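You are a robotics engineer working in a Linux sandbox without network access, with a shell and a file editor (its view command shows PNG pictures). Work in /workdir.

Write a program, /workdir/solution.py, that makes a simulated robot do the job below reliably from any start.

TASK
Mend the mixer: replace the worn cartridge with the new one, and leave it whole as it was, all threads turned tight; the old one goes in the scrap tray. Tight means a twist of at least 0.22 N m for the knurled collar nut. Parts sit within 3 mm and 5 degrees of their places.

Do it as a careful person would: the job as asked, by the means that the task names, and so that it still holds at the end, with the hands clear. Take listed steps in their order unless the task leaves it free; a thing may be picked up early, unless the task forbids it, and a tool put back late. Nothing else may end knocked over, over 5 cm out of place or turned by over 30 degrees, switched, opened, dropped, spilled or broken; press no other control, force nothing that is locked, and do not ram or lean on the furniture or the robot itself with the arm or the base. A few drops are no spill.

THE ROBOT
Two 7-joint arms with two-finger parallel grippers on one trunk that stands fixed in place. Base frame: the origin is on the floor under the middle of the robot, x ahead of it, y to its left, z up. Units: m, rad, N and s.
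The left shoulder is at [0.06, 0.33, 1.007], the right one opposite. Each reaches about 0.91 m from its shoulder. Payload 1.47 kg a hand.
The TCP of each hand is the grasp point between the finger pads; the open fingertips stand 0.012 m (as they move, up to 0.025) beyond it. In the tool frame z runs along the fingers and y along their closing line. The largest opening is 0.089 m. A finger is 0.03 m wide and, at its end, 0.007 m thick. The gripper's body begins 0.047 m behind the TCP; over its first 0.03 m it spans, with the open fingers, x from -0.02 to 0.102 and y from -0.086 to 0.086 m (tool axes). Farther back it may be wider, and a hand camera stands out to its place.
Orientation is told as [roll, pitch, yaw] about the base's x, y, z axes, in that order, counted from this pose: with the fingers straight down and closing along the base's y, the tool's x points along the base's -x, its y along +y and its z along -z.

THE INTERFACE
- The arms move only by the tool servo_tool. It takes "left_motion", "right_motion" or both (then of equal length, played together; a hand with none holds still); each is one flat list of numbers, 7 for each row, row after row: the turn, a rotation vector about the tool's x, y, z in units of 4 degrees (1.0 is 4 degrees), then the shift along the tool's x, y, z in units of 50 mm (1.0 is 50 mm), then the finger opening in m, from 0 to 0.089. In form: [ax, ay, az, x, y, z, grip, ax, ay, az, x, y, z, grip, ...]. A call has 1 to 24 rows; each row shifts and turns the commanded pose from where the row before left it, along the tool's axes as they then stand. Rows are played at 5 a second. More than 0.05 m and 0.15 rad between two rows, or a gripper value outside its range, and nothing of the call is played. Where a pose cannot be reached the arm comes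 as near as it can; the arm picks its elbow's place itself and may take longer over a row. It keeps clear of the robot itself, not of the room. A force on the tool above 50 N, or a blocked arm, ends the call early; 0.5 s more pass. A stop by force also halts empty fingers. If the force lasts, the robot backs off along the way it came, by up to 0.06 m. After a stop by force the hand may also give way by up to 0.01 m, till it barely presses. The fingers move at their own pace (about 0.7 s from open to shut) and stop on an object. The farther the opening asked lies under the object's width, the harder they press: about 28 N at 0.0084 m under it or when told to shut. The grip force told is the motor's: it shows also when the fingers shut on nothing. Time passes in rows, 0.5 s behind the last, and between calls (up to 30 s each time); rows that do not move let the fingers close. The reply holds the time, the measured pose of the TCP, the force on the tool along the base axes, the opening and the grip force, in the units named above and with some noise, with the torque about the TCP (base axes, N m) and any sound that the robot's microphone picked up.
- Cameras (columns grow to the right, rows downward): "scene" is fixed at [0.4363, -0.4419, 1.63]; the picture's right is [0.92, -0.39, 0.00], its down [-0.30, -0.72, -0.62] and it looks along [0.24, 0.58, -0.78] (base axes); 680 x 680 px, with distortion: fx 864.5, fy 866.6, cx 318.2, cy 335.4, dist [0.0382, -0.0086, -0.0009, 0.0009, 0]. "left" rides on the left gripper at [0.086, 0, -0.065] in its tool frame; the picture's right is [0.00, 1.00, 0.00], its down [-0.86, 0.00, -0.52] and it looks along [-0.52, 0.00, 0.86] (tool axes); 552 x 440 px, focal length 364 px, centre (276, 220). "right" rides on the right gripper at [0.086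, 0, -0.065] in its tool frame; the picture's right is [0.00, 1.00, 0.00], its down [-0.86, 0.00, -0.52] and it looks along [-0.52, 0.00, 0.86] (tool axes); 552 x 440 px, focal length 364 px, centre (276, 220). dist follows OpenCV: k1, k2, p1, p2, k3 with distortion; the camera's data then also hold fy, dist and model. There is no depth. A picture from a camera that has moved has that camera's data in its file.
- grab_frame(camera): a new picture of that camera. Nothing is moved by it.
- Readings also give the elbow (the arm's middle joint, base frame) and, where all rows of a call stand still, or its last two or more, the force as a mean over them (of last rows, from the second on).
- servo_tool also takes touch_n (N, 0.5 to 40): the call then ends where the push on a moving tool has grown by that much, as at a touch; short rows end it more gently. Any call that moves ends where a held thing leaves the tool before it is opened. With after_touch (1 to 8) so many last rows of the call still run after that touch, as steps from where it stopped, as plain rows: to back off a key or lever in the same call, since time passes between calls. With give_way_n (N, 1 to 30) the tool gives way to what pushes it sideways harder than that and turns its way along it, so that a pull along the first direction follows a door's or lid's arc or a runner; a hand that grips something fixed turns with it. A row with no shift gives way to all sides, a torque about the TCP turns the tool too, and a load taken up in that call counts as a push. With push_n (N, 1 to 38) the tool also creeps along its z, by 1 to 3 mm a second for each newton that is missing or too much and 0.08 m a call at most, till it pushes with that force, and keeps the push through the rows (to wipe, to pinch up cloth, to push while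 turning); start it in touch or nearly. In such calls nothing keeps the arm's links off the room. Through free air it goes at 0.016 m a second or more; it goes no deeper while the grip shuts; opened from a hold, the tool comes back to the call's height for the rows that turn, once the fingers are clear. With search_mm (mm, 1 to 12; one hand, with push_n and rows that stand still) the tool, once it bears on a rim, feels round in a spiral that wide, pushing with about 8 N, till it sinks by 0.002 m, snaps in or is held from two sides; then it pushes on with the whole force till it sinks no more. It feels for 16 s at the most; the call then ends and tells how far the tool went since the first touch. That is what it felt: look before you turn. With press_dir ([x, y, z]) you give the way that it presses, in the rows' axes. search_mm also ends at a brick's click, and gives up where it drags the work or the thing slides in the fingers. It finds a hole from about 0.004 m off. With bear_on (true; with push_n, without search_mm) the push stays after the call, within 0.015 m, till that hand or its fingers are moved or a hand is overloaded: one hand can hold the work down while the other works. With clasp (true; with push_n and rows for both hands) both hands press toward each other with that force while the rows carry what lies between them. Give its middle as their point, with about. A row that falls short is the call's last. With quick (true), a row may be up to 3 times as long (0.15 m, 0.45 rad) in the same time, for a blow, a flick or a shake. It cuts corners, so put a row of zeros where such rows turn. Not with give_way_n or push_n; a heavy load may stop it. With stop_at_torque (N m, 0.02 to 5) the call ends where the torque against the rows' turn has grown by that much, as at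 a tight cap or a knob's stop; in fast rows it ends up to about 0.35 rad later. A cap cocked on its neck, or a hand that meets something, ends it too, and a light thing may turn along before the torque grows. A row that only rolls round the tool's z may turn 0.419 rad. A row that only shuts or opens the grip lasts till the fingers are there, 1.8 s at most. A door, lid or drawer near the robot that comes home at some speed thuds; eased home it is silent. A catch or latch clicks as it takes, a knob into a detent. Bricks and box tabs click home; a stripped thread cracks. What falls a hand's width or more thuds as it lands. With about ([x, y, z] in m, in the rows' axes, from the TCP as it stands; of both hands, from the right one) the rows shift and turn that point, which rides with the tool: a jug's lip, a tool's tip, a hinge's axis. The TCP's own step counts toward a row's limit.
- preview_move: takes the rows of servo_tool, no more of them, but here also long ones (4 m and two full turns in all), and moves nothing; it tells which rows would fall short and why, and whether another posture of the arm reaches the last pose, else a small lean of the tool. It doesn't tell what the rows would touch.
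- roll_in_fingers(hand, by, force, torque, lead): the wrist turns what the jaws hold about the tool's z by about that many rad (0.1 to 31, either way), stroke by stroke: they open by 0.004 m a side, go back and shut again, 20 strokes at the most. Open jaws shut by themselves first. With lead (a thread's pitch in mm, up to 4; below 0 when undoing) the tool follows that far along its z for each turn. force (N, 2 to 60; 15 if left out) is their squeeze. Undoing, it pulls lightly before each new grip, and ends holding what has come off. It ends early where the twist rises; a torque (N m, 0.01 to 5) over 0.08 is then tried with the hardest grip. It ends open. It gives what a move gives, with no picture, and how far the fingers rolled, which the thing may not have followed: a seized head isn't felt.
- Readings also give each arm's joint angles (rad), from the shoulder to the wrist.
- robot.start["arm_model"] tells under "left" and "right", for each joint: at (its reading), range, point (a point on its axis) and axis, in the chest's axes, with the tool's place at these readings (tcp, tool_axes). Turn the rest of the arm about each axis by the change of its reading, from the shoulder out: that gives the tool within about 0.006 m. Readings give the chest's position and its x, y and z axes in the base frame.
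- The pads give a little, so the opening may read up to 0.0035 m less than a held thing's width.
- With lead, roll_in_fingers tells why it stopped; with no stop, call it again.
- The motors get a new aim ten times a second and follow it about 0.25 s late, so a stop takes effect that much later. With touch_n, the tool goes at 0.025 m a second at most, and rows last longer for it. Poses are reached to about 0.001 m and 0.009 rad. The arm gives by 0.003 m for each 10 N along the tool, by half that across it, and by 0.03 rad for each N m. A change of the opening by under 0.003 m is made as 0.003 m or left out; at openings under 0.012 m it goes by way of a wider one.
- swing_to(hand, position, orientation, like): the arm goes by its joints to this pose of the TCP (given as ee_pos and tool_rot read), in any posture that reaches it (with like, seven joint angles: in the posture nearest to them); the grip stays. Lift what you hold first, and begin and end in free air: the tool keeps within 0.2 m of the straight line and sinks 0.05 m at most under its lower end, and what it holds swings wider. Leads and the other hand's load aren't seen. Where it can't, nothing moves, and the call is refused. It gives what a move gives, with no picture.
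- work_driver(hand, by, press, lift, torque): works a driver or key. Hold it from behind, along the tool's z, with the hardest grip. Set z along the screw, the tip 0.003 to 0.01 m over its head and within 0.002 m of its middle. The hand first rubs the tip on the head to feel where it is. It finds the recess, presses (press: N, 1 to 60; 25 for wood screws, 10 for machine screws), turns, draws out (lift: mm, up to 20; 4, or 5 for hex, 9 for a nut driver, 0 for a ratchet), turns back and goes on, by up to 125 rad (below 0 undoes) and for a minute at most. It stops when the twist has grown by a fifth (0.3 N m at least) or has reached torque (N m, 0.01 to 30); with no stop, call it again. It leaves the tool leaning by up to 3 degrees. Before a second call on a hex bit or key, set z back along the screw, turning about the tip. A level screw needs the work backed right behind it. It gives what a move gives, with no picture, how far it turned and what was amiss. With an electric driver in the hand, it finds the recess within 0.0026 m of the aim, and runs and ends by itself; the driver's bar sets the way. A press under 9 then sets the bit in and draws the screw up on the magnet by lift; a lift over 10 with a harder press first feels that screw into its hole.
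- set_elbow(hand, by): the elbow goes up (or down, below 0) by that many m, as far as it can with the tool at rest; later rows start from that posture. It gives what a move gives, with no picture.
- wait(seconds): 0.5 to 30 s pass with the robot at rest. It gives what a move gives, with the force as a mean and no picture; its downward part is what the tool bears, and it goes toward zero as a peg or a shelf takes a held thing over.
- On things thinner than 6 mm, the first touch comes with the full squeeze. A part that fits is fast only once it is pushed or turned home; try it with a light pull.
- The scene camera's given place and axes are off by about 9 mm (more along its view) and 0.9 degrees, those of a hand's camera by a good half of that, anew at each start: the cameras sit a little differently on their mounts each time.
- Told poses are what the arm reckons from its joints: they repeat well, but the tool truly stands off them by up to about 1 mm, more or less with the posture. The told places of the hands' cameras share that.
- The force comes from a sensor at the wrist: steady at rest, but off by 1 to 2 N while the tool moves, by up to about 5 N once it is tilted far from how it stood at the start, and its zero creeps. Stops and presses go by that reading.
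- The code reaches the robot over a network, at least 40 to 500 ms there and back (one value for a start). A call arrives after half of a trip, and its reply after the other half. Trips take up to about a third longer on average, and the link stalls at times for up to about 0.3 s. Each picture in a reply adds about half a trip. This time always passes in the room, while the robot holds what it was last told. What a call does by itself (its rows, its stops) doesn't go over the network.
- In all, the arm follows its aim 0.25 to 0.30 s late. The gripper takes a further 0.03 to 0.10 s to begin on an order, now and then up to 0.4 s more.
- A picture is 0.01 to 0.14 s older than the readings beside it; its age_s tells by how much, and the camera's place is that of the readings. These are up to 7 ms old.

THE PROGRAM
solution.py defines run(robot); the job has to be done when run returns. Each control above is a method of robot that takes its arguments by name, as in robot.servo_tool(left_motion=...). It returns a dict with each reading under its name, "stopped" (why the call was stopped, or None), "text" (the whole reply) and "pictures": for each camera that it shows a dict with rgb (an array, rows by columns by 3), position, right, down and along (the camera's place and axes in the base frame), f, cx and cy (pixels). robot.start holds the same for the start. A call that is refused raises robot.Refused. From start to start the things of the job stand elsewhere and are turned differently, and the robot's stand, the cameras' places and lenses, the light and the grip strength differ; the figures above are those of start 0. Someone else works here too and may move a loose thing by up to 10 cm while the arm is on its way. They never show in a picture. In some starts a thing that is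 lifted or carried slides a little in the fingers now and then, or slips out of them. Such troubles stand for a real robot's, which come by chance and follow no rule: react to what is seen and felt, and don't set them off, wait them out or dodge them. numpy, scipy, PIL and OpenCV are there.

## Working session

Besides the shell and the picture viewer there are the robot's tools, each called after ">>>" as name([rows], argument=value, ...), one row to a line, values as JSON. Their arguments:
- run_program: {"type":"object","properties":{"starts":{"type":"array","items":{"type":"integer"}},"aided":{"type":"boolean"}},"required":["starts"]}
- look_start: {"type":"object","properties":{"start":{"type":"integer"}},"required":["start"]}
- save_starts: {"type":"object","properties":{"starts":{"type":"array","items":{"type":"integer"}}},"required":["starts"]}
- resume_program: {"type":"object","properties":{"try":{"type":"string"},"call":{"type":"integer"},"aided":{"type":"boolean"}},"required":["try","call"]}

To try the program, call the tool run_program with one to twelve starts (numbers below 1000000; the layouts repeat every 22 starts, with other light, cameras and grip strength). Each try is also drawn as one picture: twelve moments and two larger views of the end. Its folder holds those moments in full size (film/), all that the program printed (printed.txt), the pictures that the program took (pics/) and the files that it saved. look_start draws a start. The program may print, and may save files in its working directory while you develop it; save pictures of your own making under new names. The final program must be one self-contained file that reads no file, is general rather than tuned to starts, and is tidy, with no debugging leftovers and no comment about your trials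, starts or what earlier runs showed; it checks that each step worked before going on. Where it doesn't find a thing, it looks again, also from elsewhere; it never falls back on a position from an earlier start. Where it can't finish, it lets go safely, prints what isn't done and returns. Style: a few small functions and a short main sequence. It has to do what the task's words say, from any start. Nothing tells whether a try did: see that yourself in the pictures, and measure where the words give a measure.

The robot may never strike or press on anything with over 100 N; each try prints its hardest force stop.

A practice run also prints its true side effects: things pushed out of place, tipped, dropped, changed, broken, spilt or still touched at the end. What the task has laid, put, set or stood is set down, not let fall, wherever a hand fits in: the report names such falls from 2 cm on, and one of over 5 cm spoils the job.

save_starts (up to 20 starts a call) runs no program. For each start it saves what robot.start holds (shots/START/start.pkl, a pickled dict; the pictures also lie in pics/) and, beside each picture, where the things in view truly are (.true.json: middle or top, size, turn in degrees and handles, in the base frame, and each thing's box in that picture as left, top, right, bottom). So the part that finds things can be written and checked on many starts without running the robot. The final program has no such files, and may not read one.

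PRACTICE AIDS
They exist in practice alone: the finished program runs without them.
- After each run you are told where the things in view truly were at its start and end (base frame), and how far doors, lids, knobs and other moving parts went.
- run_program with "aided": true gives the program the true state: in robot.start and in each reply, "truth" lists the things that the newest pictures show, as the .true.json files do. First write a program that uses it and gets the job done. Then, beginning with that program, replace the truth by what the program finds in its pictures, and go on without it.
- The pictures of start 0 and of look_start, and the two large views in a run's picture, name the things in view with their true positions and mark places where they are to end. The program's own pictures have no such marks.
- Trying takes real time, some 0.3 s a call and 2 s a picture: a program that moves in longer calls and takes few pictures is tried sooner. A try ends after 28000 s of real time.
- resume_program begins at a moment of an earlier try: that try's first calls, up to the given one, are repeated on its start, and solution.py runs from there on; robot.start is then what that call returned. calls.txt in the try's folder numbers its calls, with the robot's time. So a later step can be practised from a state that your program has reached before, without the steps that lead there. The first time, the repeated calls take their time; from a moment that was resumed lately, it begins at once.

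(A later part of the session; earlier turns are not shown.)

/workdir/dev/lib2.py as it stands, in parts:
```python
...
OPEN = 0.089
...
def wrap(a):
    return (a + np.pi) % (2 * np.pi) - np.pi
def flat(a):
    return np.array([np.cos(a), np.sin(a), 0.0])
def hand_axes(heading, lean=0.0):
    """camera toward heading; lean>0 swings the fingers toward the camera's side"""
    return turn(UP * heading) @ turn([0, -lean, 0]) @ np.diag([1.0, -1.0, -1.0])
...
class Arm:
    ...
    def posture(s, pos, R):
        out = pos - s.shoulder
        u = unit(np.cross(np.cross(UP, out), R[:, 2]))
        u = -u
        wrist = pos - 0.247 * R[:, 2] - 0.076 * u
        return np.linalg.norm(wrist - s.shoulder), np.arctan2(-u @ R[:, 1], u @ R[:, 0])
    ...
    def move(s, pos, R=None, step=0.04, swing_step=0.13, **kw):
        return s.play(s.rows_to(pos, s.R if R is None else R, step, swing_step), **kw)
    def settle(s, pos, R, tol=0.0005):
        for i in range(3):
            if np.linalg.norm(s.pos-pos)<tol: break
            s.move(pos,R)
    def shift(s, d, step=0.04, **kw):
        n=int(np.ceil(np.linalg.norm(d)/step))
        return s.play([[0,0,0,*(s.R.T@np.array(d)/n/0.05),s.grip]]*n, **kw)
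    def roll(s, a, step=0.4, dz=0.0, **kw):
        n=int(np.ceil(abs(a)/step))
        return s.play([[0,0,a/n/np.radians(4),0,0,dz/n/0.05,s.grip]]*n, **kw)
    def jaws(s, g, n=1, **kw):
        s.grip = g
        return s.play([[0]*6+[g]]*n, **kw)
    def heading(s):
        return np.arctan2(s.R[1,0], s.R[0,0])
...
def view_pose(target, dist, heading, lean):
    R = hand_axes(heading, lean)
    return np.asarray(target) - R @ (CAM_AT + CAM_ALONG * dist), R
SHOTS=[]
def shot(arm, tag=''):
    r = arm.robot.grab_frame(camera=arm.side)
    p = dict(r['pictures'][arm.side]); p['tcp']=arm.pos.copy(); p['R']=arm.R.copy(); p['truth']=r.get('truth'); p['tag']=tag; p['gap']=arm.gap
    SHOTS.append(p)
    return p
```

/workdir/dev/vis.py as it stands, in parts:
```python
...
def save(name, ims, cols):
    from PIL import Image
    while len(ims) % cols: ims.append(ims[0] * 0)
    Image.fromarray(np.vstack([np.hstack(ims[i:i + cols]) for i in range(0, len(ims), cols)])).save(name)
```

```bash
cd /workdir; cat dev/vis.py; cat dev/e9.py; nproc; free -g
```

```text
import numpy as np, cv2, pickle, glob, time
from scipy.spatial.transform import Rotation as Rot
from scipy.optimize import least_squares
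from scipy.ndimage import map_coordinates
UP = np.array([0.0, 0.0, 1.0])
def unit(v):
    return v / np.linalg.norm(v, axis=-1, keepdims=True)
def turn(v):
    return Rot.from_rotvec(v).as_matrix()
def flat(a):
    return np.array([np.cos(a), np.sin(a), 0.0])

class View:
    def __init__(self, pic, mount=np.zeros(6)):
        self.pic, self.rgb = pic, np.ascontiguousarray(pic['rgb'])
        self.K = np.array([[pic['f'], 0, pic['cx']], [0, pic.get('fy', pic['f']), pic['cy']], [0, 0, 1.0]])
        if 'dist' in pic:
            self.rgb = cv2.undistort(self.rgb, self.K, np.array(pic['dist'], float))
        self.remount(mount)
    def remount(self, mount):
        told = Rot.from_matrix([self.pic[k] for k in ('right', 'down', 'along')]).as_matrix()
        self.axes = turn(mount[:3]) @ told
        self.eye = np.array(self.pic['position']) + mount[3:6] @ told
    def project(self, points):
        p = (points - self.eye) @ (self.K @ self.axes).T
        return p[..., :2] / np.maximum(p[..., 2:], 1e-6)
    def rays(self, px):
        px = np.asarray(px, float)
        return unit(np.concatenate([px, np.ones_like(px[..., :1])], -1) @ np.linalg.inv(self.K).T @ self.axes)
    def on_level(self, px, z):
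        r = self.rays(px)
        return self.eye + r * (z - self.eye[2]) / r[..., 2:]

def ray_gaps(a, b, pa, pb):
    ra, rb, base = a.rays(pa), b.rays(pb), unit(b.eye - a.eye)
    na, nb = np.cross(base, ra), np.cross(base, rb)
    return a.K[0, 0] * (na * rb).sum(1) / np.sqrt((na ** 2).sum(1) + (nb ** 2).sum(1))

def calibrate(views, verbose=False, off=0.0):
    sift = cv2.SIFT_create(1500, contrastThreshold=0.02, enable_precise_upscale=True)
    feats = [sift.detectAndCompute(cv2.cvtColor(v.rgb, cv2.COLOR_RGB2GRAY), None) for v in views]
    pairs = []
    for i in range(len(views)):
        for j in range(i):
            (ka, da), (kb, db) = feats[i], feats[j]
            good = [m for m, n in cv2.BFMatcher().knnMatch(da, db, k=2) if m.distance < 0.75 * n.distance]
            if len(good) < 8: continue
            pa = np.array([ka[m.queryIdx].pt for m in good])+off; pb = np.array([kb[m.trainIdx].pt for m in good])+off
            keep = (np.abs(ray_gaps(views[i], views[j], pa, pb)) < 25) & (np.linalg.norm(pa - pb, axis=1) > 2)
            pairs.append((views[i], views[j], pa[keep], pb[keep]))
    def misfit(m):
        for v in views: v.remount(m)
        return np.concatenate([ray_gaps(*p) for p in pairs])
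    m = np.zeros(6)
    for scale in (4, 1.5, 0.5):
        m = least_squares(misfit, m, loss='cauchy', f_scale=scale, x_scale=0.01).x
    e = misfit(m)
    if verbose: print('n', len(e), 'inl', (np.abs(e) < 1).sum(), 'med', np.median(np.abs(e)).round(3), (m*1000).round(2), [len(p[2]) for p in pairs])
    return m, pairs

def meet(views, pxs):
    A = np.zeros((3,3)); b = np.zeros(3)
    for v, p in zip(views, pxs):
        r = v.rays(p); P = np.eye(3) - np.outer(r, r); A += P; b += P @ v.eye
    return np.linalg.solve(A, b)

def pose(place, R=np.eye(3)):
    T = np.eye(4); T[:3, :3], T[:3, 3] = R, place
    return T
def apply(T, p):
    return p @ T[:3, :3].T + T[:3, 3]
def ring(r, z, n=32):
    a = np.arange(n) * 2 * np.pi / n
    return np.c_[r * np.cos(a), r * np.sin(a), np.full(n, z)]
def along(a, b, step=0.003):
    n = int(np.clip(np.linalg.norm(b - a) / step, 1, 24))
    return np.c_[a + np.outer((np.arange(n) + 0.5) / n, b - a), np.tile(unit(b - a), (n, 1))]
from scipy.spatial import ConvexHull
class Solid:
    def __init__(self, low, high, rims=(1, 1), round_=False):
        self.low, self.high, self.round = low, high, round_
        self.planes = np.unique(ConvexHull(np.r_[low, high]).equations.round(7), axis=0)
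        pairs = [(a, b) for r, k in zip((low, high), rims) if k for a, b in zip(r, np.roll(r, 1, 0))]
        if not round_: pairs += zip(low, high)
        self.creases = np.concatenate([along(a, b) for a, b in pairs] + [np.zeros((0, 6))])
    def edges(self, eye):
        if not self.round: return self.creases
        (r0, _, z0), (r1, _, z1) = self.low[0], self.high[0]
        c = (r0 + (r1 - r0) * (eye[2] - z0) / (z1 - z0)) / max(np.hypot(*eye[:2]), 1e-9)
        if abs(c) >= 1: return self.creases
        out = [flat(np.arctan2(eye[1], eye[0]) + s * np.arccos(c)) for s in (-1, 1)]
        return np.concatenate([self.creases] + [along(r0 * u + z0 * UP, r1 * u + z1 * UP, 0.002) for u in out])
    def hides(self, points, eye):
        n, d = self.planes[:, :3], self.planes[:, 3] + 0.0002
        rate = (eye - points) @ n.T
        t = -(points @ n.T + d) / np.where(np.abs(rate) < 1e-12, 1e-12, rate)
        return np.where(rate < 0, t, 0).max(1).clip(0) < np.where(rate >= 0, t, 1).min(1)
def barrel(r, z0, z1, r1=None, rims=(1, 1)):
    return Solid(ring(r, z0), ring(r1 or r, z1), rims, True)
def block(x0, x1, y, z0, z1, rise=0.0, y0=None):
    y0 = -y if y0 is None else y0
    c = np.array([[x0, y0, 0], [x1, y0, rise], [x1, y, rise], [x0, y, 0]])
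    return Solid(c + z0 * UP, c + z1 * UP)

def outline(model, T, view, blockers=()):
    eye = apply(np.linalg.inv(T), view.eye)
    e = np.concatenate([s.edges(eye) for s in model])
    for s in model:
        e = e[~s.hides(e[:, :3], eye)]
    for s, B in blockers:
        Bi = np.linalg.inv(B)
        e = e[~s.hides(apply(Bi @ T, e[:, :3]), apply(Bi, view.eye))]
    px = view.project(apply(T, e[:, :3]))
    d = view.project(apply(T, e[:, :3] + 1e-4 * e[:, 3:])) - px
    normal = unit(d[:, ::-1] * [1, -1] + 1e-12)
    inside = np.all((px > 3) & (px < np.array(view.rgb.shape[1::-1]) - 4), axis=1)
    return e[inside, :3], px[inside], normal[inside]

def draw(view, items, centre, half=90, zoom=4):
    c = view.project(np.asarray(centre))
    A = np.array([[zoom, 0, zoom * (half - c[0])], [0, zoom, zoom * (half - c[1])]])
    im = cv2.warpAffine(view.rgb, A, (2 * half * zoom,) * 2, flags=cv2.INTER_CUBIC)
    for model, T in items:
        _, px, n = outline(model, T, view)
        for p in px @ A[:, :2].T + A[:, 2]:
            cv2.circle(im, (int(round(p[0])), int(round(p[1]))), 1, (0, 255, 0), -1)
    return im
def save(name, ims, cols):
    from PIL import Image
    while len(ims) % cols: ims.append(ims[0] * 0)
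    Image.fromarray(np.vstack([np.hstack(ims[i:i + cols]) for i in range(0, len(ims), cols)])).save(name)
def run(robot):
    L = Arm(robot, 'left')
    T = {t['name']: t for t in robot.start['truth']}
    ax = np.array(T['knurled collar nut']['centre']); c=np.array(T['new cartridge']['centre'])
    az=np.arctan2(ax[1]-0.33,ax[0]-0.06)
    tgt=ax+[0,0,0.0]
    for dist,hd,lean in [(0.26,2.4,-0.25),(0.24,1.7,0.0),(0.24,0.9,0.3),(0.25,0,0.6),(0.24,-0.9,0.3),(0.24,-1.7,0.0),(0.26,-2.4,-0.25),(0.24,-2.4,-0.6)]:
        p,R=view_pose(tgt,dist,az+hd,lean)
        print(p.round(3), np.round(L.posture(p,R),3))
        L.move(p,R); L.say(); shot(L,'cal')
    az=np.arctan2(c[1]-0.33,c[0]-0.06)
    for dist,hd,lean in [(0.32,-2.0,0.0),(0.22,-2.0,0.0),(0.22,-0.7,0.0),(0.22,0.7,0.0)]:
        p,R=view_pose(c,dist,az+hd,lean)
        if p[2]<1.0 and np.linalg.norm(c[:2]-ax[:2])<0.22: p,R=view_pose(c,0.33,az+hd,lean)
        L.move(p,R); L.say(); shot(L,'cart')
    pickle.dump((robot.start['pictures'],SHOTS),open('shots.pkl','wb'))
2
               total        used        free      shared  buff/cache   available
Mem:               3           0           3           0           0           3
Swap:              0           0           0
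```

View /workdir/start0/pics/000_scene.png

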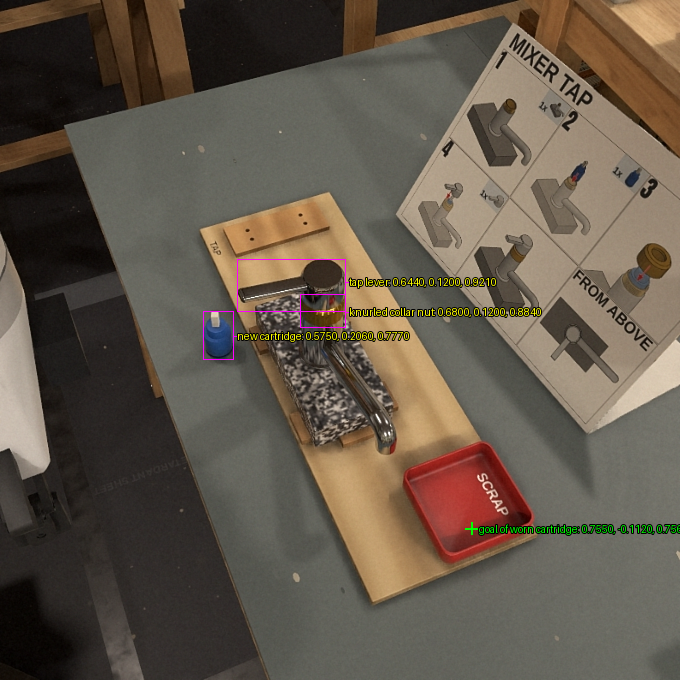

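```bash
cd /workdir; cat > /tmp/a.py <<'E'
import sys; sys.path.insert(0,'dev')
from vis import *
V=pickle.load(open('/tmp/views.pkl','rb'))
views,m,truth=V[1]
save('/tmp/m.png',[cv2.resize(v.rgb,None,fx=0.7,fy=0.7,interpolation=cv2.INTER_AREA) for v in views[:12]],4)
print(truth)
E
python3 /tmp/a.py; cat dev/mont.py
```

```text
{'new cartridge': {'name': 'new cartridge', 'centre': [0.556, 0.276, 0.758], 'size': [0.035, 0.035, 0.074], 'yaw': -93.0, 'tilt': 90, 'foot_top_z': [0.736, 0.779]}, 'knurled collar nut': {'name': 'knurled collar nut', 'centre': [0.68, 0.07, 0.884], 'size': [0.051, 0.051, 0.024], 'yaw': -90.0, 'tilt': 0, 'foot_top_z': [0.872, 0.896]}, 'tap lever': {'name': 'tap lever', 'centre': [0.644, 0.07, 0.921], 'size': [0.048, 0.12, 0.044], 'yaw': -90.0, 'tilt': 0, 'foot_top_z': [0.899, 0.943]}, 'scrap tray inside': {'name': 'scrap tray inside', 'top': [0.755, -0.162, 0.756], 'size': [0.1, 0.1], 'yaw': -90.0}, 'mixer tap': {'name': 'mixer tap', 'centre': [0.68, 0.026, 0.819], 'size': [0.287, 0.1, 0.134], 'yaw': -90.0, 'tilt': 0, 'foot_top_z': [0.752, 0.886]}, 'tap kit board': {'name': 'tap kit board', 'centre': [0.715, 0.07, 0.751], 'size': [0.58, 0.2, 0.022], 'yaw': -90.0, 'tilt': 0, 'foot_top_z': [0.74, 0.762]}, 'tap leaflet': {'name': 'tap leaflet', 'centre': [0.961, 0.094, 0.873], 'size': [0.42, 0.193, 0.265], 'yaw': -86.0, 'tilt': 0, 'foot_top_z': [0.74, 1.005]}, 'scrap tray': {'name': 'scrap tray', 'centre': [0.755, -0.162, 0.766], 'size': [0.11, 0.11, 0.028], 'yaw': -90.0, 'tilt': 0, 'foot_top_z': [0.752, 0.78]}}
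import sys,glob
from PIL import Image, ImageDraw
out=sys.argv[1]; sc=float(sys.argv[2]); cols=int(sys.argv[3]); fs=sys.argv[4:]
ims=[Image.open(f).convert('RGB') for f in fs]
w=int(max(i.width for i in ims)*sc); h=int(max(i.height for i in ims)*sc)
W=Image.new('RGB',(cols*w,((len(ims)+cols-1)//cols)*h))
for k,(i,f) in enumerate(zip(ims,fs)):
    j=i.resize((int(i.width*sc),int(i.height*sc)),Image.LANCZOS); ImageDraw.Draw(j).text((3,3),f[-40:],fill=(255,255,0))
    W.paste(j,((k%cols)*w,(k//cols)*h))
W.save(out)
```

View /tmp/m.png

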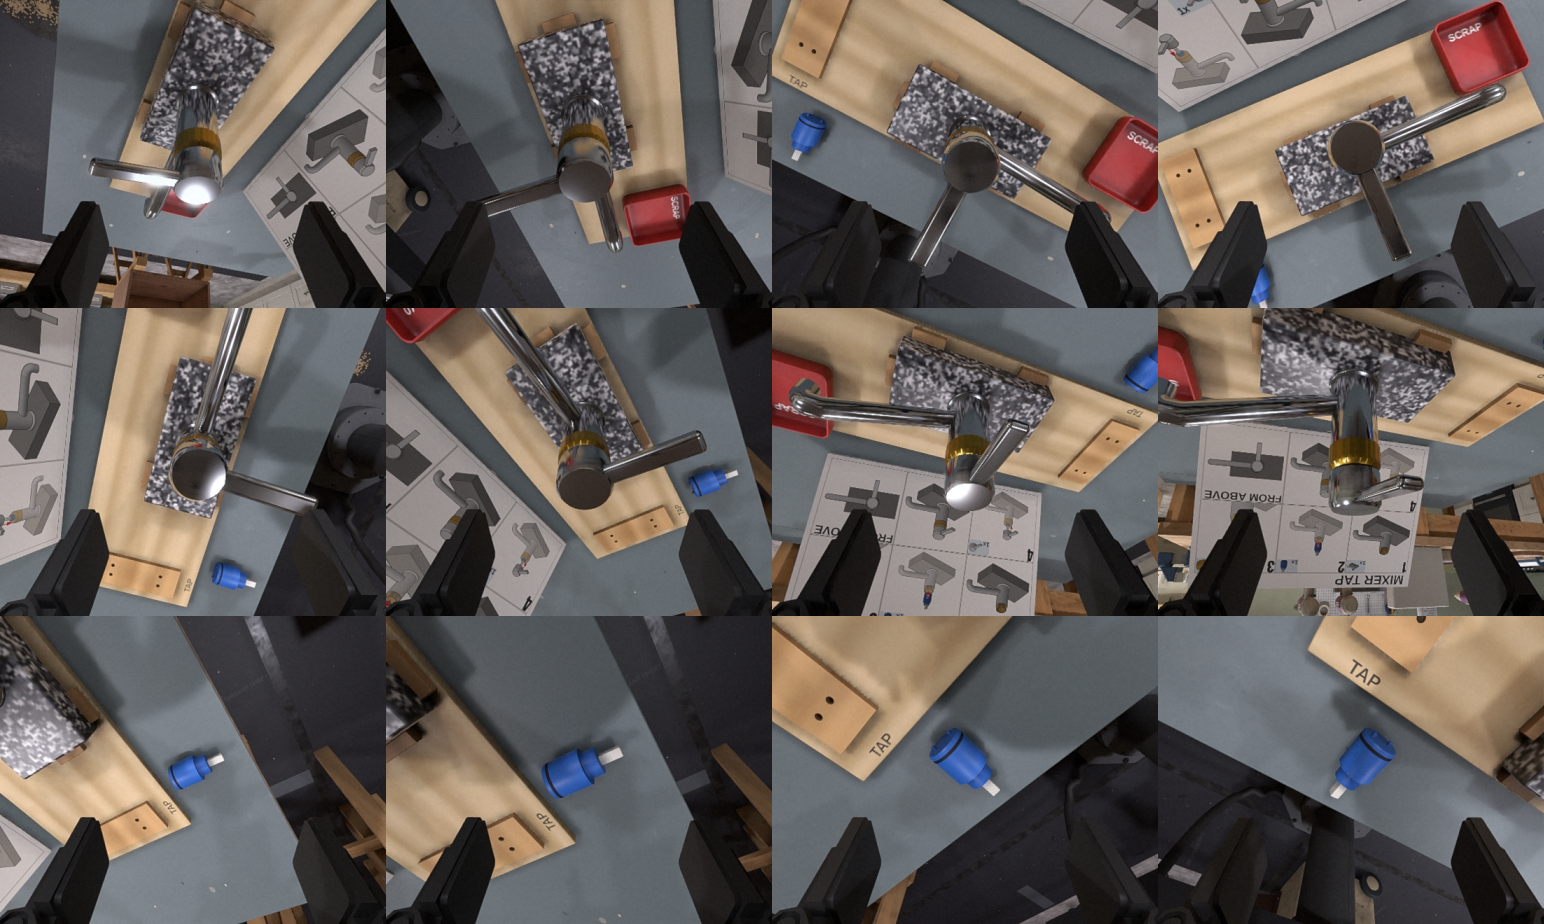

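```bash
cd /workdir; cat > dev/e10.py <<'E'
np.set_printoptions(precision=4, suppress=True, linewidth=200)
LOGF=open('log.txt','w')
NM={'nut':'knurled collar nut','lever':'tap lever','new':'new cartridge','old':'worn cartridge'}
TR={}
def log(arm, tag, name=None):
    for t in arm.reply.get('truth') or []: TR[t['name']]=t
    s=f"{tag:14s} t{arm.reply['t']:.0f} p{arm.pos} h{np.degrees(arm.heading()):.0f} g{arm.gap:.4f} F{arm.force.round(1)} T{arm.torque.round(2)}"
    if name and NM[name] in TR:
        t=TR[NM[name]]
        s+=f" | {t['centre']} y{t['yaw']} t{t['tilt']} rel{(1000*arm.R.T@(np.array(t['centre'])-arm.pos)).round(1)} {np.degrees(wrap(np.radians(t['yaw'])-arm.heading())):.0f}"
    if arm.reply['stopped']: s+=' STOP '+arm.reply['stopped'][:60]
    snd=[f'{k}:{v}' for k,v in arm.reply.items() if 'sound' in k or 'hear' in k]
    print(s,*snd,file=LOGF,flush=True)
def snap(arm, tag, name=None):
    arm.jaws(arm.grip)
    p=shot(arm,tag); p['side']=arm.side
    for t in p['truth']: TR[t['name']]=t
    arm.reply['truth']=p['truth']
    log(arm,tag,name)
def C(name): return np.array(TR[NM[name]]['centre'])
def az(arm,p): return np.arctan2(p[1]-arm.shoulder[1],p[0]-arm.shoulder[0])
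def at(p,z): return np.array([p[0],p[1],z])
def look(L,c,tag,name,ax):
    for hd in (-1.9,-0.4,1.0):
        p,R=view_pose(c,0.22,az(L,c)+hd,0.0)
        if np.linalg.norm(c[:2]-ax[:2])<0.22: p,R=view_pose(c,0.30,az(L,c)+hd,0.0)
        L.move(p,R); snap(L,tag,name)
def setdown(L,spot,z,name,R,opening):
    L.move(at(spot,0.95),R); log(L,'carry',name)
    L.move(at(spot,z+0.02),R); snap(L,'held_'+name,name)
    L.shift([0,0,-0.035],step=0.004,touch_n=2.5); log(L,'touch',name)
    L.jaws(opening); L.shift([0,0,0.08]); log(L,'left',name)
def run(robot):
    try: job(robot)
    finally: pickle.dump((robot.start['pictures'],SHOTS),open('shots.pkl','wb'))
def job(robot):
    L,Rr = Arm(robot,'left'),Arm(robot,'right')
    log(L,'start')
    Rr.move([0.36,-0.33,1.12],hand_axes(0.6))
    if NM['nut'] not in TR:
        L.move(*view_pose([0.68,0.12,0.88],0.3,-2.5,-0.2)); snap(L,'first')
    ax=C('nut'); a0=az(L,ax)
    for dist,hd,lean in [(0.26,2.4,-0.25),(0.24,0.9,0.3),(0.25,0,0.6),(0.24,-0.9,0.3),(0.24,-2.4,-0.6),(0.26,-2.4,-0.25)]:
        L.move(*view_pose(ax,dist,a0+hd,lean)); snap(L,'cal')
    ax=C('nut')
    # lever
    RL=hand_axes(-2.75)
    L.move(at(ax,0.985),RL); snap(L,'over_lever','lever')
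    L.move(at(ax,0.924),RL); L.settle(at(ax,0.924),RL); L.jaws(0); snap(L,'held_lever','lever')
    L.shift([0,0,0.045],step=0.01); snap(L,'held_lever','lever')
    sl=np.array([0.66,ax[1]+0.40,0]); sn=np.array([0.585,ax[1]+0.375,0])
    sl=np.array([0.71,ax[1]+0.41,0])
    setdown(L,sl,0.765,'lever',hand_axes(-2.0),OPEN)
    # nut
    L.move(at(L.pos,0.97)); 
    L.move(at(ax,0.97),hand_axes(a0-2.5)); snap(L,'over_nut','nut')
    L.jaws(0.065); L.move(at(ax,0.897),hand_axes(a0-2.5)); z=0.897
    for k in range(7):
        L.move(at(ax,z),hand_axes(a0-2.5),swing_step=0.13) if k==0 else L.roll(5.0)
        L.settle(at(ax,z),L.R)
        L.jaws(0); L.roll(-5.0,dz=-0.0012); z+=0.0012; L.jaws(0,3); log(L,'stroke','nut')
        if k<6: L.jaws(0.065)
    snap(L,'held_nut','nut')
    L.shift([0,0,0.065],step=0.005,touch_n=6); snap(L,'held_nut','nut')
    setdown(L,sn,0.765,'nut',hand_axes(0.3),0.075)
    L.move(at(L.pos,0.97)); L.jaws(OPEN)
    for dist,hd,lean in [(0.22,-0.9,0.3),(0.22,-2.3,-0.2)]:
        L.move(*view_pose(ax,dist,a0+hd,lean)); snap(L,'old','old')
    L.move([0.45,0.45,1.0],hand_axes(-1.5))
    # old cartridge
    h=az(Rr,ax); RR=hand_axes(h,0.55)
    g=at(ax,0.899)-RR[:,2]*0.012+np.array([0,0,0.005])
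    print(Rr.posture(g+[0,0,0.05],RR),file=LOGF)
    Rr.move(g-RR[:,2]*0.09+[0,0,0.03],RR); Rr.jaws(0.05); snap(Rr,'over_old','old')
    Rr.move(g,RR,step=0.02,touch_n=5); log(Rr,'at','old'); Rr.jaws(0); snap(Rr,'held_old','old')
    Rr.shift([0,0,0.05],step=0.006,touch_n=8); snap(Rr,'held_old','old')
    tray=np.array(TR['scrap tray inside']['top'])
    RT=hand_axes(0.35,0.3)
    Rr.move(at(tray,0.95),RT); log(Rr,'carry','old')
    Rr.move(at(tray,0.84),RT); snap(Rr,'held_old','old')
    Rr.shift([0,0,-0.04],step=0.004,touch_n=2.5); log(Rr,'touch','old')
    Rr.jaws(0.05); Rr.shift([0,0,0.15]); snap(Rr,'tray','old')
    Rr.move([0.36,-0.33,1.12],hand_axes(0.6))
    # new cartridge
    L.move(*view_pose([0.62,ax[1]+0.2,0.78],0.32,-1.5,0)); snap(L,'wide','new')
    look(L,C('new'),'new','new',ax)
    c=C('new'); t=TR[NM['new']]
    if t['tilt']<30:
        h=np.radians(t['yaw']); want=np.arctan2(*(c-ax)[1::-1])
        hs=[az(L,c)+wrap(h+k*np.pi/2-az(L,c)) for k in range(4)]
        h=min([x for x in hs if abs(x-az(L,c))<2.5],key=lambda x:abs(wrap(x-want)))
        R=hand_axes(h); g=c+[0,0,-0.037+0.0665]
        L.move(g+[0,0,0.08],R); L.jaws(0.05); snap(L,'over_new','new')
        L.move(g,R,step=0.02); L.settle(g,R); L.jaws(0); snap(L,'held_new','new')
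        RI=hand_axes(np.radians(-90)+wrap(h-np.radians(t['yaw'])+np.pi/2+np.pi/2)%np.pi-np.pi/2*0 ) 
        k=round(wrap(h-np.radians(t['yaw']))/(np.pi/2))%2
        RI=hand_axes(-np.pi/2 if k==0 else 0.0)
        tip=np.array([0,0,0.0665])
    else:
        h=np.radians(t['yaw']+90); d=flat(h)
        R=hand_axes(h,0.8); n=c-d*0.0115
        g=n-R[:,2]*0.010-d*0.006
        L.move(g-R[:,2]*0.07,R); L.jaws(0.05); snap(L,'over_new','new')
        L.move(g,R,step=0.02,touch_n=5); log(L,'at','new'); L.jaws(0); snap(L,'held_new','new')
        tip=L.R.T@(c+d*0.037-L.pos)
        RI=hand_axes(np.pi,0.8-np.pi/2)
        RI=hand_axes(-2.9,0.8-np.pi/2)
    L.shift([0,0,0.06]); snap(L,'held_new','new')
    L.move(at(L.pos,0.97)); log(L,'carry','new')
    g=at(ax,0.895)-RI@tip
    L.move(g,RI); L.settle(g,RI); snap(L,'held_new','new')
    L.shift([0,0,-0.046],step=0.003,touch_n=4); L.jaws(0,3); snap(L,'inserted','new')
    L.jaws(0.04); log(L,'released','new')
    L.shift(-L.R[:,2]*0.04); log(L,'left','new')
    if C('new')[2]>0.8905:
        h=np.radians(TR[NM['new']]['yaw']); h=(h+np.pi/4)%(np.pi/2)-np.pi/4; turned=np.radians(TR[NM['new']]['yaw'])
        L.move(at(ax,0.97),hand_axes(h)); L.move(at(ax,0.937),hand_axes(h)); L.jaws(0); log(L,'stem','new')
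        L.shift([0,0,0.001]); L.roll(-((-np.pi/2-turned+np.pi/2)%np.pi-np.pi/2),step=0.15); log(L,'turned','new')
        L.shift([0,0,-0.009],step=0.002,touch_n=6); L.jaws(0,3); log(L,'pushed','new'); L.jaws(0.04); L.shift([0,0,0.04])
    L.jaws(OPEN); L.move(at(ax,0.98),hand_axes(-1.0)); snap(L,'seated','new')
    # nut
    L.move(at(sn,0.95)); snap(L,'wide','nut'); look(L,C('nut'),'nut','nut',ax)
    c=C('nut'); R=hand_axes(0.3); g=c+[0,0,0.0135]
    L.move(g+[0,0,0.08],R); snap(L,'over_nut2','nut'); L.jaws(0.075); L.move(g,R,step=0.02); L.settle(g,R); L.jaws(0); snap(L,'held_nut','nut')
    L.move(at(L.pos,0.965)); log(L,'carry','nut')
    R=hand_axes(a0+2.5); L.move(at(ax,0.965),R); L.settle(at(ax,0.965),R); snap(L,'held_nut','nut')
    L.shift([0,0,-0.07],step=0.004,touch_n=3); L.jaws(0,3); snap(L,'nut_on','nut')
    for k in range(9):
        r=L.roll(5.0,step=0.25,push_n=4,stop_at_torque=0.25); log(L,'screw','nut')
        if r['stopped']: break
        L.jaws(0,3); log(L,'still','nut'); z=L.pos[2]
        L.jaws(0.065); L.roll(-5.0); L.settle(at(ax,z),R); L.jaws(0)
    L.jaws(0,3); log(L,'tight','nut'); L.jaws(0.065); log(L,'open','nut'); L.jaws(0,4); log(L,'regrip','nut')
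    L.roll(0.3,step=0.02,stop_at_torque=0.33); log(L,'tight2','nut'); L.jaws(0,3); log(L,'still','nut')
    L.jaws(OPEN); L.move(at(ax,0.97)); 
    # lever
    L.move(at(sl,0.95),hand_axes(-1.5)); snap(L,'wide','lever'); look(L,C('lever'),'lever','lever',ax)
    t=TR[NM['lever']]; d=flat(np.radians(t['yaw']+90)); c=C('lever')+d*0.036
    h=wrap(np.radians(t['yaw']+90)-2.75); R=hand_axes(h); g=at(c,0.765)
    L.move(g+[0,0,0.08],R); snap(L,'over_lever2','lever'); L.move(g,R,step=0.02); L.settle(g,R); L.jaws(0); snap(L,'held_lever','lever')
    L.move(at(L.pos,0.965)); log(L,'carry','lever')
    L.move(at(ax,0.965),RL); L.settle(at(ax,0.965),RL); snap(L,'held_lever','lever')
    L.shift([0,0,-0.045],step=0.003,touch_n=5); L.jaws(0,3); snap(L,'lever_on','lever')
    L.shift([0,0,-0.01],step=0.002,touch_n=15); L.jaws(0,3); log(L,'pushed','lever')
    L.jaws(OPEN); L.move(at(ax,0.985)); L.move([0.5,0.3,1.05]); snap(L,'end','lever')
E
cat dev/lib2.py dev/e10.py > solution.py; python3 -c "import ast;ast.parse(open('solution.py').read())"
```

```text
(no output)
```

>>> run_program(starts=[22,23], aided=true)

```text
start 22: the program ran to its end; ended at 506 s after 329 calls; force stops 0; side effects: none; picture: runs/012_start22/film.png
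truly, at the start (base frame, m): new cartridge middle [0.575, 0.206, 0.777], turned -23.0 degrees; knurled collar nut middle [0.68, 0.12, 0.884], turned -90.0 degrees; tap lever middle [0.644, 0.12, 0.921], turned -90.0 degrees; scrap tray inside top [0.755, -0.112, 0.756], turned -90.0 degrees
truly, at the end (base frame, m): new cartridge middle [0.68, 0.12, 0.889], turned -95.0 degrees; knurled collar nut middle [0.645, 0.269, 0.764], turned 66.0 degrees; tap lever middle [0.645, 0.12, 0.922], turned -90.0 degrees; worn cartridge middle [0.755, -0.119, 0.792], turned -105.0 degrees; scrap tray inside top [0.755, -0.112, 0.756], turned -90.0 degrees; mixer tap middle [0.68, 0.076, 0.819], turned -90.0 degrees; tap kit board middle [0.715, 0.12, 0.751], turned -90.0 degrees
truly, parts that move: laser bracket slides from 0 (shut) to 160 (open) mm: -0 at the start, -0 to -0 on the way, -0 at the end

start 23: the program ran to its end; ended at 580 s after 337 calls; force stops 10, the hardest at 74 N; side effects: tap collar on the floor; picture: runs/012_start23/film.png
truly, at the start (base frame, m): new cartridge middle [0.556, 0.276, 0.758], turned -93.0 degrees; knurled collar nut middle [0.68, 0.07, 0.884], turned -90.0 degrees; tap lever middle [0.644, 0.07, 0.921], turned -90.0 degrees; scrap tray inside top [0.755, -0.162, 0.756], turned -90.0 degrees
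truly, at the end (base frame, m): new cartridge middle [0.566, 0.241, 0.758], turned 99.0 degrees; tap lever middle [0.66, 0.531, 0.762], turned -62.0 degrees; worn cartridge middle [0.755, -0.166, 0.792], turned -100.0 degrees; scrap tray inside top [0.755, -0.162, 0.756], turned -90.0 degrees; mixer tap middle [0.68, 0.027, 0.819], turned -90.0 degrees; tap kit board middle [0.715, 0.07, 0.751], turned -90.0 degrees
```

```bash
cd /workdir; grep -v '^cal' runs/012_start22/log.txt | cut -c1-210 | sed 's/  */ /g'
```

```text
start t0 p[0.3266 0.2157 1.1333] h180 g0.0889 F[0. 0. 0.] T[0. 0. 0.]
over_lever t39 p[0.6801 0.1199 0.9845] h-158 g0.0889 F[ 0. -0. 0.3] T[ 0.01 -0.03 0.01] | [0.644, 0.12, 0.921] y-90.0 t0 rel[33.1 13.7 63.7] 68
held_lever t46 p[0.6797 0.12 0.9242] h-158 g0.0476 F[-1.6 -2.1 0.3] T[-0.03 0.01 0.04] | [0.644, 0.12, 0.921] y-90.0 t0 rel[33. 13.6 3.2] 68
held_lever t49 p[0.6796 0.1202 0.9693] h-158 g0.0476 F[ 0.2 0.1 -1.2] T[-0.01 0.03 0.01] | [0.644, 0.12, 0.966] y-90.0 t0 rel[33. 13.4 3.3] 68
carry t53 p[0.7111 0.53 0.9505] h-115 g0.0476 F[ 0. -0.1 -0.9] T[0.02 0. 0. ] | [0.685, 0.506, 0.947] y-47.0 t0 rel[32.7 13.8 3.5] 68
held_lever t56 p[0.709 0.5305 0.7845] h-115 g0.0476 F[ 0.1 -0.2 -1. ] T[0.05 0. 0. ] | [0.683, 0.506, 0.781] y-47.0 t0 rel[33.1 13.5 3.6] 68
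touch t58 p[0.7098 0.5305 0.7653] h-115 g0.0476 F[0.5 0.2 0.1] T[ 0.03 -0.05 0.01] | [0.684, 0.506, 0.762] y-47.0 t0 rel[33. 13.3 3.3] 68 STOP stopped in row 7 (left hand): the force on the tool cha
left t61 p[0.709 0.5308 0.8457] h-115 g0.0885 F[0.5 0. 0.3] T[0.01 0.07 0.01] | [0.684, 0.506, 0.762] y-47.0 t0 rel[32.9 12.5 83.7] 68
over_nut t66 p[0.6795 0.1197 0.9699] h-162 g0.0885 F[-0. -0.2 0.2] T[ 0.03 -0.03 0.01] | [0.68, 0.12, 0.884] y-90.0 t0 rel[-0.6 -0. 85.9] 72
stroke t77 p[0.68 0.1203 0.898 ] h125 g0.0507 F[ 0.4 -0.7 0.2] T[0.01 0.04 0.05] | [0.68, 0.12, 0.885] y-164.0 t0 rel[-0.2 -0.2 13. ] 71
stroke t91 p[0.6796 0.1206 0.8994] h125 g0.0507 F[-0.3 -0.3 0.2] T[0.02 0.01 0.04] | [0.68, 0.12, 0.886] y123.0 t0 rel[-0.7 -0.1 13.4] -2
stroke t104 p[0.6802 0.1196 0.9008] h124 g0.0503 F[ 1.2 -0. 0.2] T[0.06 0.01 0.05] | [0.68, 0.12, 0.887] y48.0 t0 rel[ 0.5 0. 13.8] -76
stroke t115 p[0.6799 0.12 0.9018] h124 g0.0503 F[0.2 0. 0.1] T[ 0.11 -0.03 0.04] | [0.68, 0.12, 0.889] y-25.0 t0 rel[-0. 0. 12.8] -149
stroke t128 p[0.6802 0.12 0.9029] h124 g0.0507 F[0.8 0.1 0.3] T[0.06 0. 0.04] | [0.68, 0.12, 0.89] y-98.0 t0 rel[ 0.2 -0.2 12.9] 138
stroke t141 p[0.6801 0.1203 0.9042] h123 g0.0507 F[ 0.2 -0.7 0. ] T[0.09 0.04 0. ] | [0.68, 0.121, 0.891] y-172.0 t0 rel[ 0.7 0.3 13.2] 65
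stroke t154 p[0.6805 0.1196 0.9049] h123 g0.0503 F[-0. -0.3 -0.6] T[0.06 0.01 0. ] | [0.68, 0.12, 0.892] y114.0 t1 rel[ 0.7 -0.2 12.9] -9
held_nut t155 p[0.6805 0.1196 0.9049] h123 g0.0503 F[ 0. -0.3 -0.6] T[0.05 0. 0. ] | [0.68, 0.12, 0.892] y114.0 t1 rel[ 0.7 -0.2 12.9] -9
held_nut t160 p[0.6801 0.1199 0.9695] h123 g0.0503 F[ 0.1 -0.1 -0.6] T[0.01 0.02 0. ] | [0.68, 0.121, 0.957] y114.0 t1 rel[ 1.1 0.5 12.5] -9
carry t164 p[0.584 0.4947 0.9515] h17 g0.0503 F[-0.3 -0.8 -0.6] T[ 0.12 -0.04 0.01] | [0.585, 0.495, 0.939] y8.0 t0 rel[ 1. 0. 12.5] -9
held_nut t166 p[0.5846 0.4957 0.7842] h17 g0.0503 F[-0. -0.4 -0.3] T[0.1 0. 0. ] | [0.585, 0.496, 0.772] y8.0 t0 rel[ 0.5 -0.1 12.2] -9
touch t168 p[0.5842 0.4957 0.7646] h17 g0.0503 F[0.1 0. 0.6] T[ 0.07 -0.02 0.02] | [0.585, 0.496, 0.752] y8.0 t0 rel[ 0.9 -0. 12.6] -9 STOP stopped in row 7 (left hand): the force on the tool change
left t170 p[0.5846 0.4953 0.8445] h17 g0.0745 F[-0.5 -0.3 0. ] T[ 0.04 -0.07 0.01] | [0.585, 0.496, 0.752] y8.0 t0 rel[ 0.6 -0.3 92.5] -9
old t178 p[0.6776 0.1293 1.0097] h-70 g0.0885 F[ 0.5 -0.1 -0.2] T[ 0.02 0.09 -0.02] | [0.68, 0.12, 0.889] y-90.0 t0 rel[-27. 0.7 118. ] -20
old t182 p[0.6345 0.0946 0.9994] h-151 g0.0885 F[ 0.1 -0.3 0. ] T[0.06 0.04 0.01] | [0.68, 0.12, 0.889] y-90.0 t0 rel[-28.7 -1. 118.7] 61
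(np.float64(0.5802385523078615), np.float64(5.591697230838685e-19))
over_old t191 p[0.6361 0.0891 1.0202] h36 g0.0499 F[-0.1 0.3 0.1] T[-0.06 0.01 -0.04] | [0.68, 0.12, 0.889] y-90.0 t0 rel[-22.8 1.6 139.9] -126
at t196 p[0.6749 0.1159 0.9144] h36 g0.0499 F[-0.1 0.5 0.4] T[-0.08 0.04 -0.04] | [0.68, 0.12, 0.889] y-90.0 t0 rel[-7.8 -0.5 25.1] -126
held_old t198 p[0.6743 0.1164 0.915 ] h36 g0.0343 F[-2.3 1.5 0.9] T[-0.03 0.07 -0.02] | [0.681, 0.12, 0.889] y-90.0 t0 rel[-7.2 1. 26.1] -126
held_old t202 p[0.6749 0.1158 0.9639] h36 g0.0343 F[-0.1 0.3 -0.3] T[-0.06 0.03 -0.04] | [0.681, 0.119, 0.938] y-90.0 t0 rel[-7.8 0.9 25.6] -126
carry t205 p[ 0.7544 -0.1115 0.9515] h20 g0.0343 F[-0.1 0.6 -0.4] T[-0.09 0.01 -0.03] | [0.755, -0.112, 0.925] y-105.0 t15 rel[-7.4 0.6 25.5] -125
held_old t208 p[ 0.7551 -0.1127 0.8398] h20 g0.0343 F[-0.1 0.2 -0.4] T[-0.04 0.03 -0.02] | [0.756, -0.114, 0.813] y-105.0 t15 rel[-7.4 1.5 25.8] -125
touch t210 p[ 0.7545 -0.1124 0.8204] h20 g0.0343 F[0.2 0. 0.3] T[ 0.01 0.02 -0.02] | [0.755, -0.113, 0.793] y-105.0 t15 rel[-7.7 0.7 26.3] -125 STOP stopped in row 7 (right hand): the force on the 
tray t214 p[ 0.7544 -0.1134 0.9699] h20 g0.0503 F[-0.2 0.2 0.2] T[-0.03 0.01 -0.01] | [0.755, -0.119, 0.792] y-105.0 t15 rel[-53.2 5.1 169.8] -125
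wide t220 p[0.6249 0.2402 0.9879] h-86 g0.0885 F[-0.2 -0.5 0.3] T[ 0.08 -0.07 0.01] | [0.575, 0.206, 0.777] y-23.0 t0 rel[ 30.3 52.1 211. ] 63
new t223 p[0.538 0.1476 0.969 ] h-122 g0.0885 F[-0.1 -0.5 0.4] T[ 0.08 -0.01 0.01] | [0.575, 0.206, 0.777] y-23.0 t0 rel[-69.1 -1.1 192. ] 99
new t227 p[0.6304 0.1644 0.9686] h-37 g0.0885 F[-0.1 -0.4 0.3] T[0.11 0.02 0. ] | [0.575, 0.206, 0.777] y-23.0 t0 rel[-68.3 0.7 191.9] 14
new t231 p[0.6252 0.2534 0.9689] h44 g0.0885 F[ 0.1 -0.3 0.2] T[0.06 0. 0.01] | [0.575, 0.206, 0.777] y-23.0 t0 rel[-69. -1.9 191.9] -67
over_new t235 p[0.5745 0.2064 0.8859] h67 g0.0495 F[ 0.1 -0.4 0.3] T[0.06 0.02 0.01] | [0.575, 0.206, 0.777] y-23.0 t0 rel[ 0.3 1.1 108.9] -90
held_new t239 p[0.575 0.2058 0.8069] h67 g0.0250 F[-0. -0.5 0.4] T[0.04 0.01 0.01] | [0.575, 0.206, 0.777] y-23.0 t0 rel[ 0.3 -0.1 29.9] -90
held_new t241 p[0.5745 0.2053 0.867 ] h67 g0.0250 F[ 0.1 -0.3 -0.2] T[0.07 0.01 0.01] | [0.575, 0.206, 0.837] y-23.0 t0 rel[ 0.9 0.1 30. ] -90
carry t243 p[0.5747 0.2058 0.9694] h67 g0.0250 F[ 0.1 -0.5 -0.4] T[0.08 0.02 0. ] | [0.575, 0.206, 0.94] y-23.0 t0 rel[ 0.4 0.1 29.4] -90
held_new t249 p[0.68 0.1198 0.9613] h-0 g0.0250 F[-0.1 -0.3 -0.4] T[ 0.06 -0.01 0. ] | [0.68, 0.12, 0.931] y-90.0 t0 rel[-0. -0.1 30.3] -90
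inserted t256 p[0.6805 0.1198 0.9189] h-0 g0.0250 F[ 0. -0.4 0.4] T[ 0.03 -0.02 0.01] | [0.681, 0.12, 0.889] y-90.0 t0 rel[ 0.5 -0.2 29.9] -90
released t257 p[0.6804 0.1195 0.9189] h-0 g0.0398 F[-0. -0.3 0.3] T[ 0.04 -0.04 0.01] | [0.681, 0.12, 0.889] y-90.0 t0 rel[ 0.7 -0.7 29.9] -90
left t258 p[0.6798 0.1197 0.9582] h-0 g0.0398 F[-0.3 -0.4 0.2] T[ 0.07 -0.04 0. ] | [0.681, 0.12, 0.889] y-90.0 t0 rel[ 1.5 -0.8 69.2] -90
seated t264 p[0.6801 0.12 0.9792] h-57 g0.0889 F[-0.2 -0.2 0.1] T[ 0.05 -0.02 0. ] | [0.681, 0.12, 0.889] y-90.0 t0 rel[ 0.3 -0.6 90.2] -33
wide t267 p[0.586 0.4947 0.9514] h-57 g0.0889 F[-0. -0.3 0.1] T[ 0.04 -0.01 0. ] | [0.585, 0.496, 0.752] y8.0 t0 rel[ -2. 0.5 199.4] 65
nut t270 p[0.5845 0.4686 0.8752] h-91 g0.0889 F[-0.1 -0.2 0.2] T[ 0.06 -0.02 0. ] | [0.585, 0.496, 0.752] y8.0 t0 rel[-27.2 -0. 123.3] 99
nut t274 p[0.6125 0.4935 0.8752] h-6 g0.0889 F[ 0. -0.3 0.2] T[ 0.06 -0.03 0. ] | [0.585, 0.496, 0.752] y8.0 t0 rel[-27.4 0.2 123.3] 14
nut t278 p[0.5923 0.5229 0.8756] h75 g0.0889 F[ 0. -0.4 0.2] T[0.04 0.01 0. ] | [0.585, 0.496, 0.752] y8.0 t0 rel[-27.9 -0.5 123.6] -67
over_nut2 t282 p[0.5852 0.496 0.8451] h17 g0.0889 F[ 0. -0.1 0. ] T[ 0.03 0.02 -0.01] | [0.585, 0.496, 0.752] y8.0 t0 rel[-0. -0.2 93.1] -9
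held_nut t287 p[0.5849 0.4958 0.765 ] h17 g0.0503 F[ 0.2 -0.2 0.2] T[0. 0.01 0.01] | [0.585, 0.496, 0.752] y8.0 t0 rel[ 0.1 -0.1 13. ] -9
carry t289 p[0.5842 0.497 0.9653] h17 g0.0503 F[ 0. -0.4 -0.5] T[0.07 0. 0. ] | [0.584, 0.497, 0.952] y8.0 t0 rel[-0.2 0. 13.3] -9
held_nut t295 p[0.6801 0.1198 0.9653] h124 g0.0000 F[ 0.2 -0.3 0.2] T[0.03 0.05 0. ] | [0.644, 0.269, 0.764] y66.0 t0 rel[144.1 55.6 200.6] -58
nut_on t299 p[0.6802 0.1194 0.9502] h124 g0.0000 F[ 0.2 -0.4 0.5] T[ 0.07 0.01 -0.01] | [0.644, 0.269, 0.764] y66.0 t0 rel[144.4 55.6 185.5] -58
screw t304 p[0.6799 0.1192 0.9502] h-162 g0.0000 F[-0.5 -0.7 4.7] T[ 0.05 0.04 -0.02] | [0.644, 0.269, 0.764] y66.0 t0 rel[-11.9 154.6 185.4] -132
still t305 p[0.6799 0.1192 0.9502] h-162 g0.0000 F[-0.4 -0.7 4.6] T[ 0.05 0.04 -0.01] | [0.644, 0.269, 0.764] y66.0 t0 rel[-11.9 154.6 185.4] -132
screw t319 p[0.6797 0.1199 0.9501] h-162 g0.0000 F[0.7 0. 4.5] T[ 0.05 0.02 -0.02] | [0.644, 0.269, 0.764] y66.0 t0 rel[-12.8 152.4 186.4] -132
still t320 p[0.6797 0.1199 0.9501] h-162 g0.0000 F[0. 0.2 4.9] T[0.06 0.03 0.02] | [0.644, 0.269, 0.764] y66.0 t0 rel[-11.5 152.8 186.1] -132
screw t335 p[0.6799 0.1208 0.9502] h-162 g0.0000 F[ 0.6 -0.4 3.5] T[ 0.06 0.01 -0.01] | [0.644, 0.269, 0.764] y66.0 t0 rel[ -9.7 150.8 187.3] -132
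still t336 p[0.6799 0.1208 0.9502] h-162 g0.0000 F[ 0.5 -0.1 3.6] T[ 0.02 -0.02 -0.01] | [0.644, 0.269, 0.764] y66.0 t0 rel[ -9.7 150.8 187.3] -132
screw t349 p[0.6802 0.1201 0.9503] h-162 g0.0000 F[ 0.3 -0.2 5.1] T[ 0.06 0.01 -0.01] | [0.644, 0.269, 0.764] y66.0 t0 rel[-11.6 152.8 186.3] -132
still t351 p[0.6803 0.1201 0.9503] h-162 g0.0000 F[-0.1 0. 5.4] T[ 0.07 -0.04 0. ] | [0.644, 0.269, 0.764] y66.0 t0 rel[-11.5 152.8 186.3] -132
screw t365 p[0.6794 0.1198 0.9503] h-163 g0.0000 F[ 0.2 -0.3 4.7] T[ 0.05 -0.01 0.02] | [0.644, 0.269, 0.764] y66.0 t0 rel[-11.4 153. 186.3] -131
still t366 p[0.6794 0.1198 0.9503] h-163 g0.0000 F[ 0.4 -0.4 4.5] T[ 0.08 -0.04 -0.02] | [0.644, 0.269, 0.764] y66.0 t0 rel[-11.4 153. 186.3] -131
screw t381 p[0.6793 0.12 0.9501] h-162 g0.0000 F[ 0.4 -0.4 3.9] T[ 0.05 -0.04 0.02] | [0.644, 0.269, 0.764] y66.0 t0 rel[-11.1 152.7 186.1] -132
still t382 p[0.6793 0.12 0.9501] h-162 g0.0000 F[ 0.4 -0.2 3.9] T[ 0.07 -0.01 -0.02] | [0.644, 0.269, 0.764] y66.0 t0 rel[-11.1 152.7 186.1] -132
screw t394 p[0.6792 0.1202 0.9502] h-162 g0.0000 F[ 0.4 -0.3 3.8] T[ 0.06 -0.06 0.01] | [0.644, 0.269, 0.764] y66.0 t0 rel[-11.3 150.8 187.6] -132
still t395 p[0.6792 0.1202 0.9502] h-162 g0.0000 F[-0.1 0.1 4.1] T[ 0.09 -0.02 -0.01] | [0.644, 0.269, 0.764] y66.0 t0 rel[-11.3 150.8 187.6] -132
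screw t408 p[0.6797 0.1207 0.9502] h-162 g0.0000 F[0.6 0. 4.3] T[ 0.03 -0.04 -0.02] | [0.644, 0.269, 0.764] y66.0 t0 rel[-12.3 151.1 187. ] -132
still t410 p[0.6797 0.1207 0.9502] h-162 g0.0000 F[0.3 0.1 4.3] T[ 0.01 -0.01 0. ] | [0.644, 0.269, 0.764] y66.0 t0 rel[-12.3 151.1 187. ] -132
screw t424 p[0.6785 0.1192 0.9501] h-162 g0.0000 F[0. 0.1 5.2] T[ 0.02 -0.02 -0.02] | [0.644, 0.269, 0.764] y66.0 t0 rel[-12.1 153.4 186. ] -132
still t425 p[0.6785 0.1192 0.9501] h-162 g0.0000 F[-0.3 0. 5.3] T[ 0.04 -0.03 -0.02] | [0.644, 0.269, 0.764] y66.0 t0 rel[-12.4 153.3 186. ] -132
tight t436 p[0.6797 0.1203 0.9501] h124 g0.0000 F[-0.1 -0.2 0.4] T[ 0.07 -0.01 0. ] | [0.644, 0.269, 0.764] y66.0 t0 rel[143.2 55. 185.7] -58
open t438 p[0.6798 0.1203 0.95 ] h124 g0.0644 F[-0.1 -0.3 0.4] T[ 0.09 -0.01 0. ] | [0.644, 0.269, 0.764] y66.0 t0 rel[143.3 54.9 185.6] -58
regrip t440 p[0.6798 0.1204 0.9501] h124 g0.0000 F[-0.1 -0.3 0.7] T[0.04 0.02 0. ] | [0.644, 0.269, 0.764] y66.0 t0 rel[142.8 54.8 186. ] -58
tight2 t443 p[0.68 0.1204 0.9502] h107 g0.0000 F[ 0. -0.5 0.4] T[ 0.08 -0.01 0. ] | [0.644, 0.269, 0.764] y66.0 t0 rel[152.6 9.5 186.2] -41
still t445 p[0.68 0.1203 0.9504] h107 g0.0000 F[-0.1 -0.3 0.5] T[ 0.06 -0.02 0. ] | [0.644, 0.269, 0.764] y66.0 t0 rel[152.7 9.8 186.4] -41
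wide t454 p[0.7104 0.5298 0.9508] h-86 g0.0885 F[ 0. -0.4 0.2] T[0.05 0.03 0. ] | [0.684, 0.506, 0.762] y-47.0 t0 rel[ 22.3 28.4 188.7] 39
lever t457 p[0.6825 0.478 0.8856] h-93 g0.0885 F[-0.1 -0.1 0.4] T[ 0.01 -0.03 0. ] | [0.684, 0.506, 0.762] y-47.0 t0 rel[-28.7 -0.6 123.5] 46
lever t461 p[0.7116 0.5021 0.8852] h-7 g0.0885 F[-0.3 -0.3 0.4] T[ 0.09 -0.05 0. ] | [0.684, 0.506, 0.762] y-47.0 t0 rel[-27.9 -0.4 123.2] -40
lever t465 p[0.6916 0.5324 0.8851] h73 g0.0885 F[-0. -0.4 0.4] T[ 0.06 -0.01 0. ] | [0.684, 0.506, 0.762] y-47.0 t0 rel[-27.7 -0.1 123. ] -120
over_lever2 t472 p[0.7106 0.5307 0.8465] h-115 g0.0885 F[-0.2 -0.3 0.4] T[ 0.09 -0.05 0.01] | [0.684, 0.506, 0.762] y-47.0 t0 rel[33.4 13.9 84.6] 68
held_lever t480 p[0.7098 0.5309 0.7651] h-115 g0.0476 F[-0.3 -0.6 0.5] T[ 0.07 -0.03 -0.01] | [0.684, 0.506, 0.762] y-47.0 t0 rel[33.4 13.1 2.8] 68
carry t482 p[0.7114 0.5315 0.9645] h-115 g0.0476 F[-0.4 -0.8 -0.5] T[ 0.14 -0.07 0. ] | [0.685, 0.507, 0.961] y-47.0 t0 rel[33.3 13.7 3.4] 68
held_lever t490 p[0.6805 0.1202 0.9647] h-158 g0.0476 F[-0.4 -0.5 -0.7] T[ 0.06 -0.05 0. ] | [0.644, 0.12, 0.962] y-90.0 t0 rel[33.8 13.6 2.8] 68
lever_on t496 p[0.6801 0.12 0.9254] h-158 g0.0476 F[-0.5 -0.6 0.7] T[ 0.05 -0.1 0. ] | [0.644, 0.12, 0.922] y-90.0 t0 rel[33.4 13.7 3.4] 68
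pushed t499 p[0.6807 0.1198 0.9251] h-158 g0.0476 F[-3.1 0.4 12.3] T[ 0.12 -0.03 0. ] | [0.645, 0.12, 0.922] y-90.0 t0 rel[33. 13.7 2.8] 68
end t506 p[0.4987 0.2992 1.0498] h-158 g0.0885 F[-0.2 -0.4 0.7] T[0.1 0. 0. ] | [0.645, 0.12, 0.922] y-90.0 t0 rel[ -67. -221.4 127.8] 68
```

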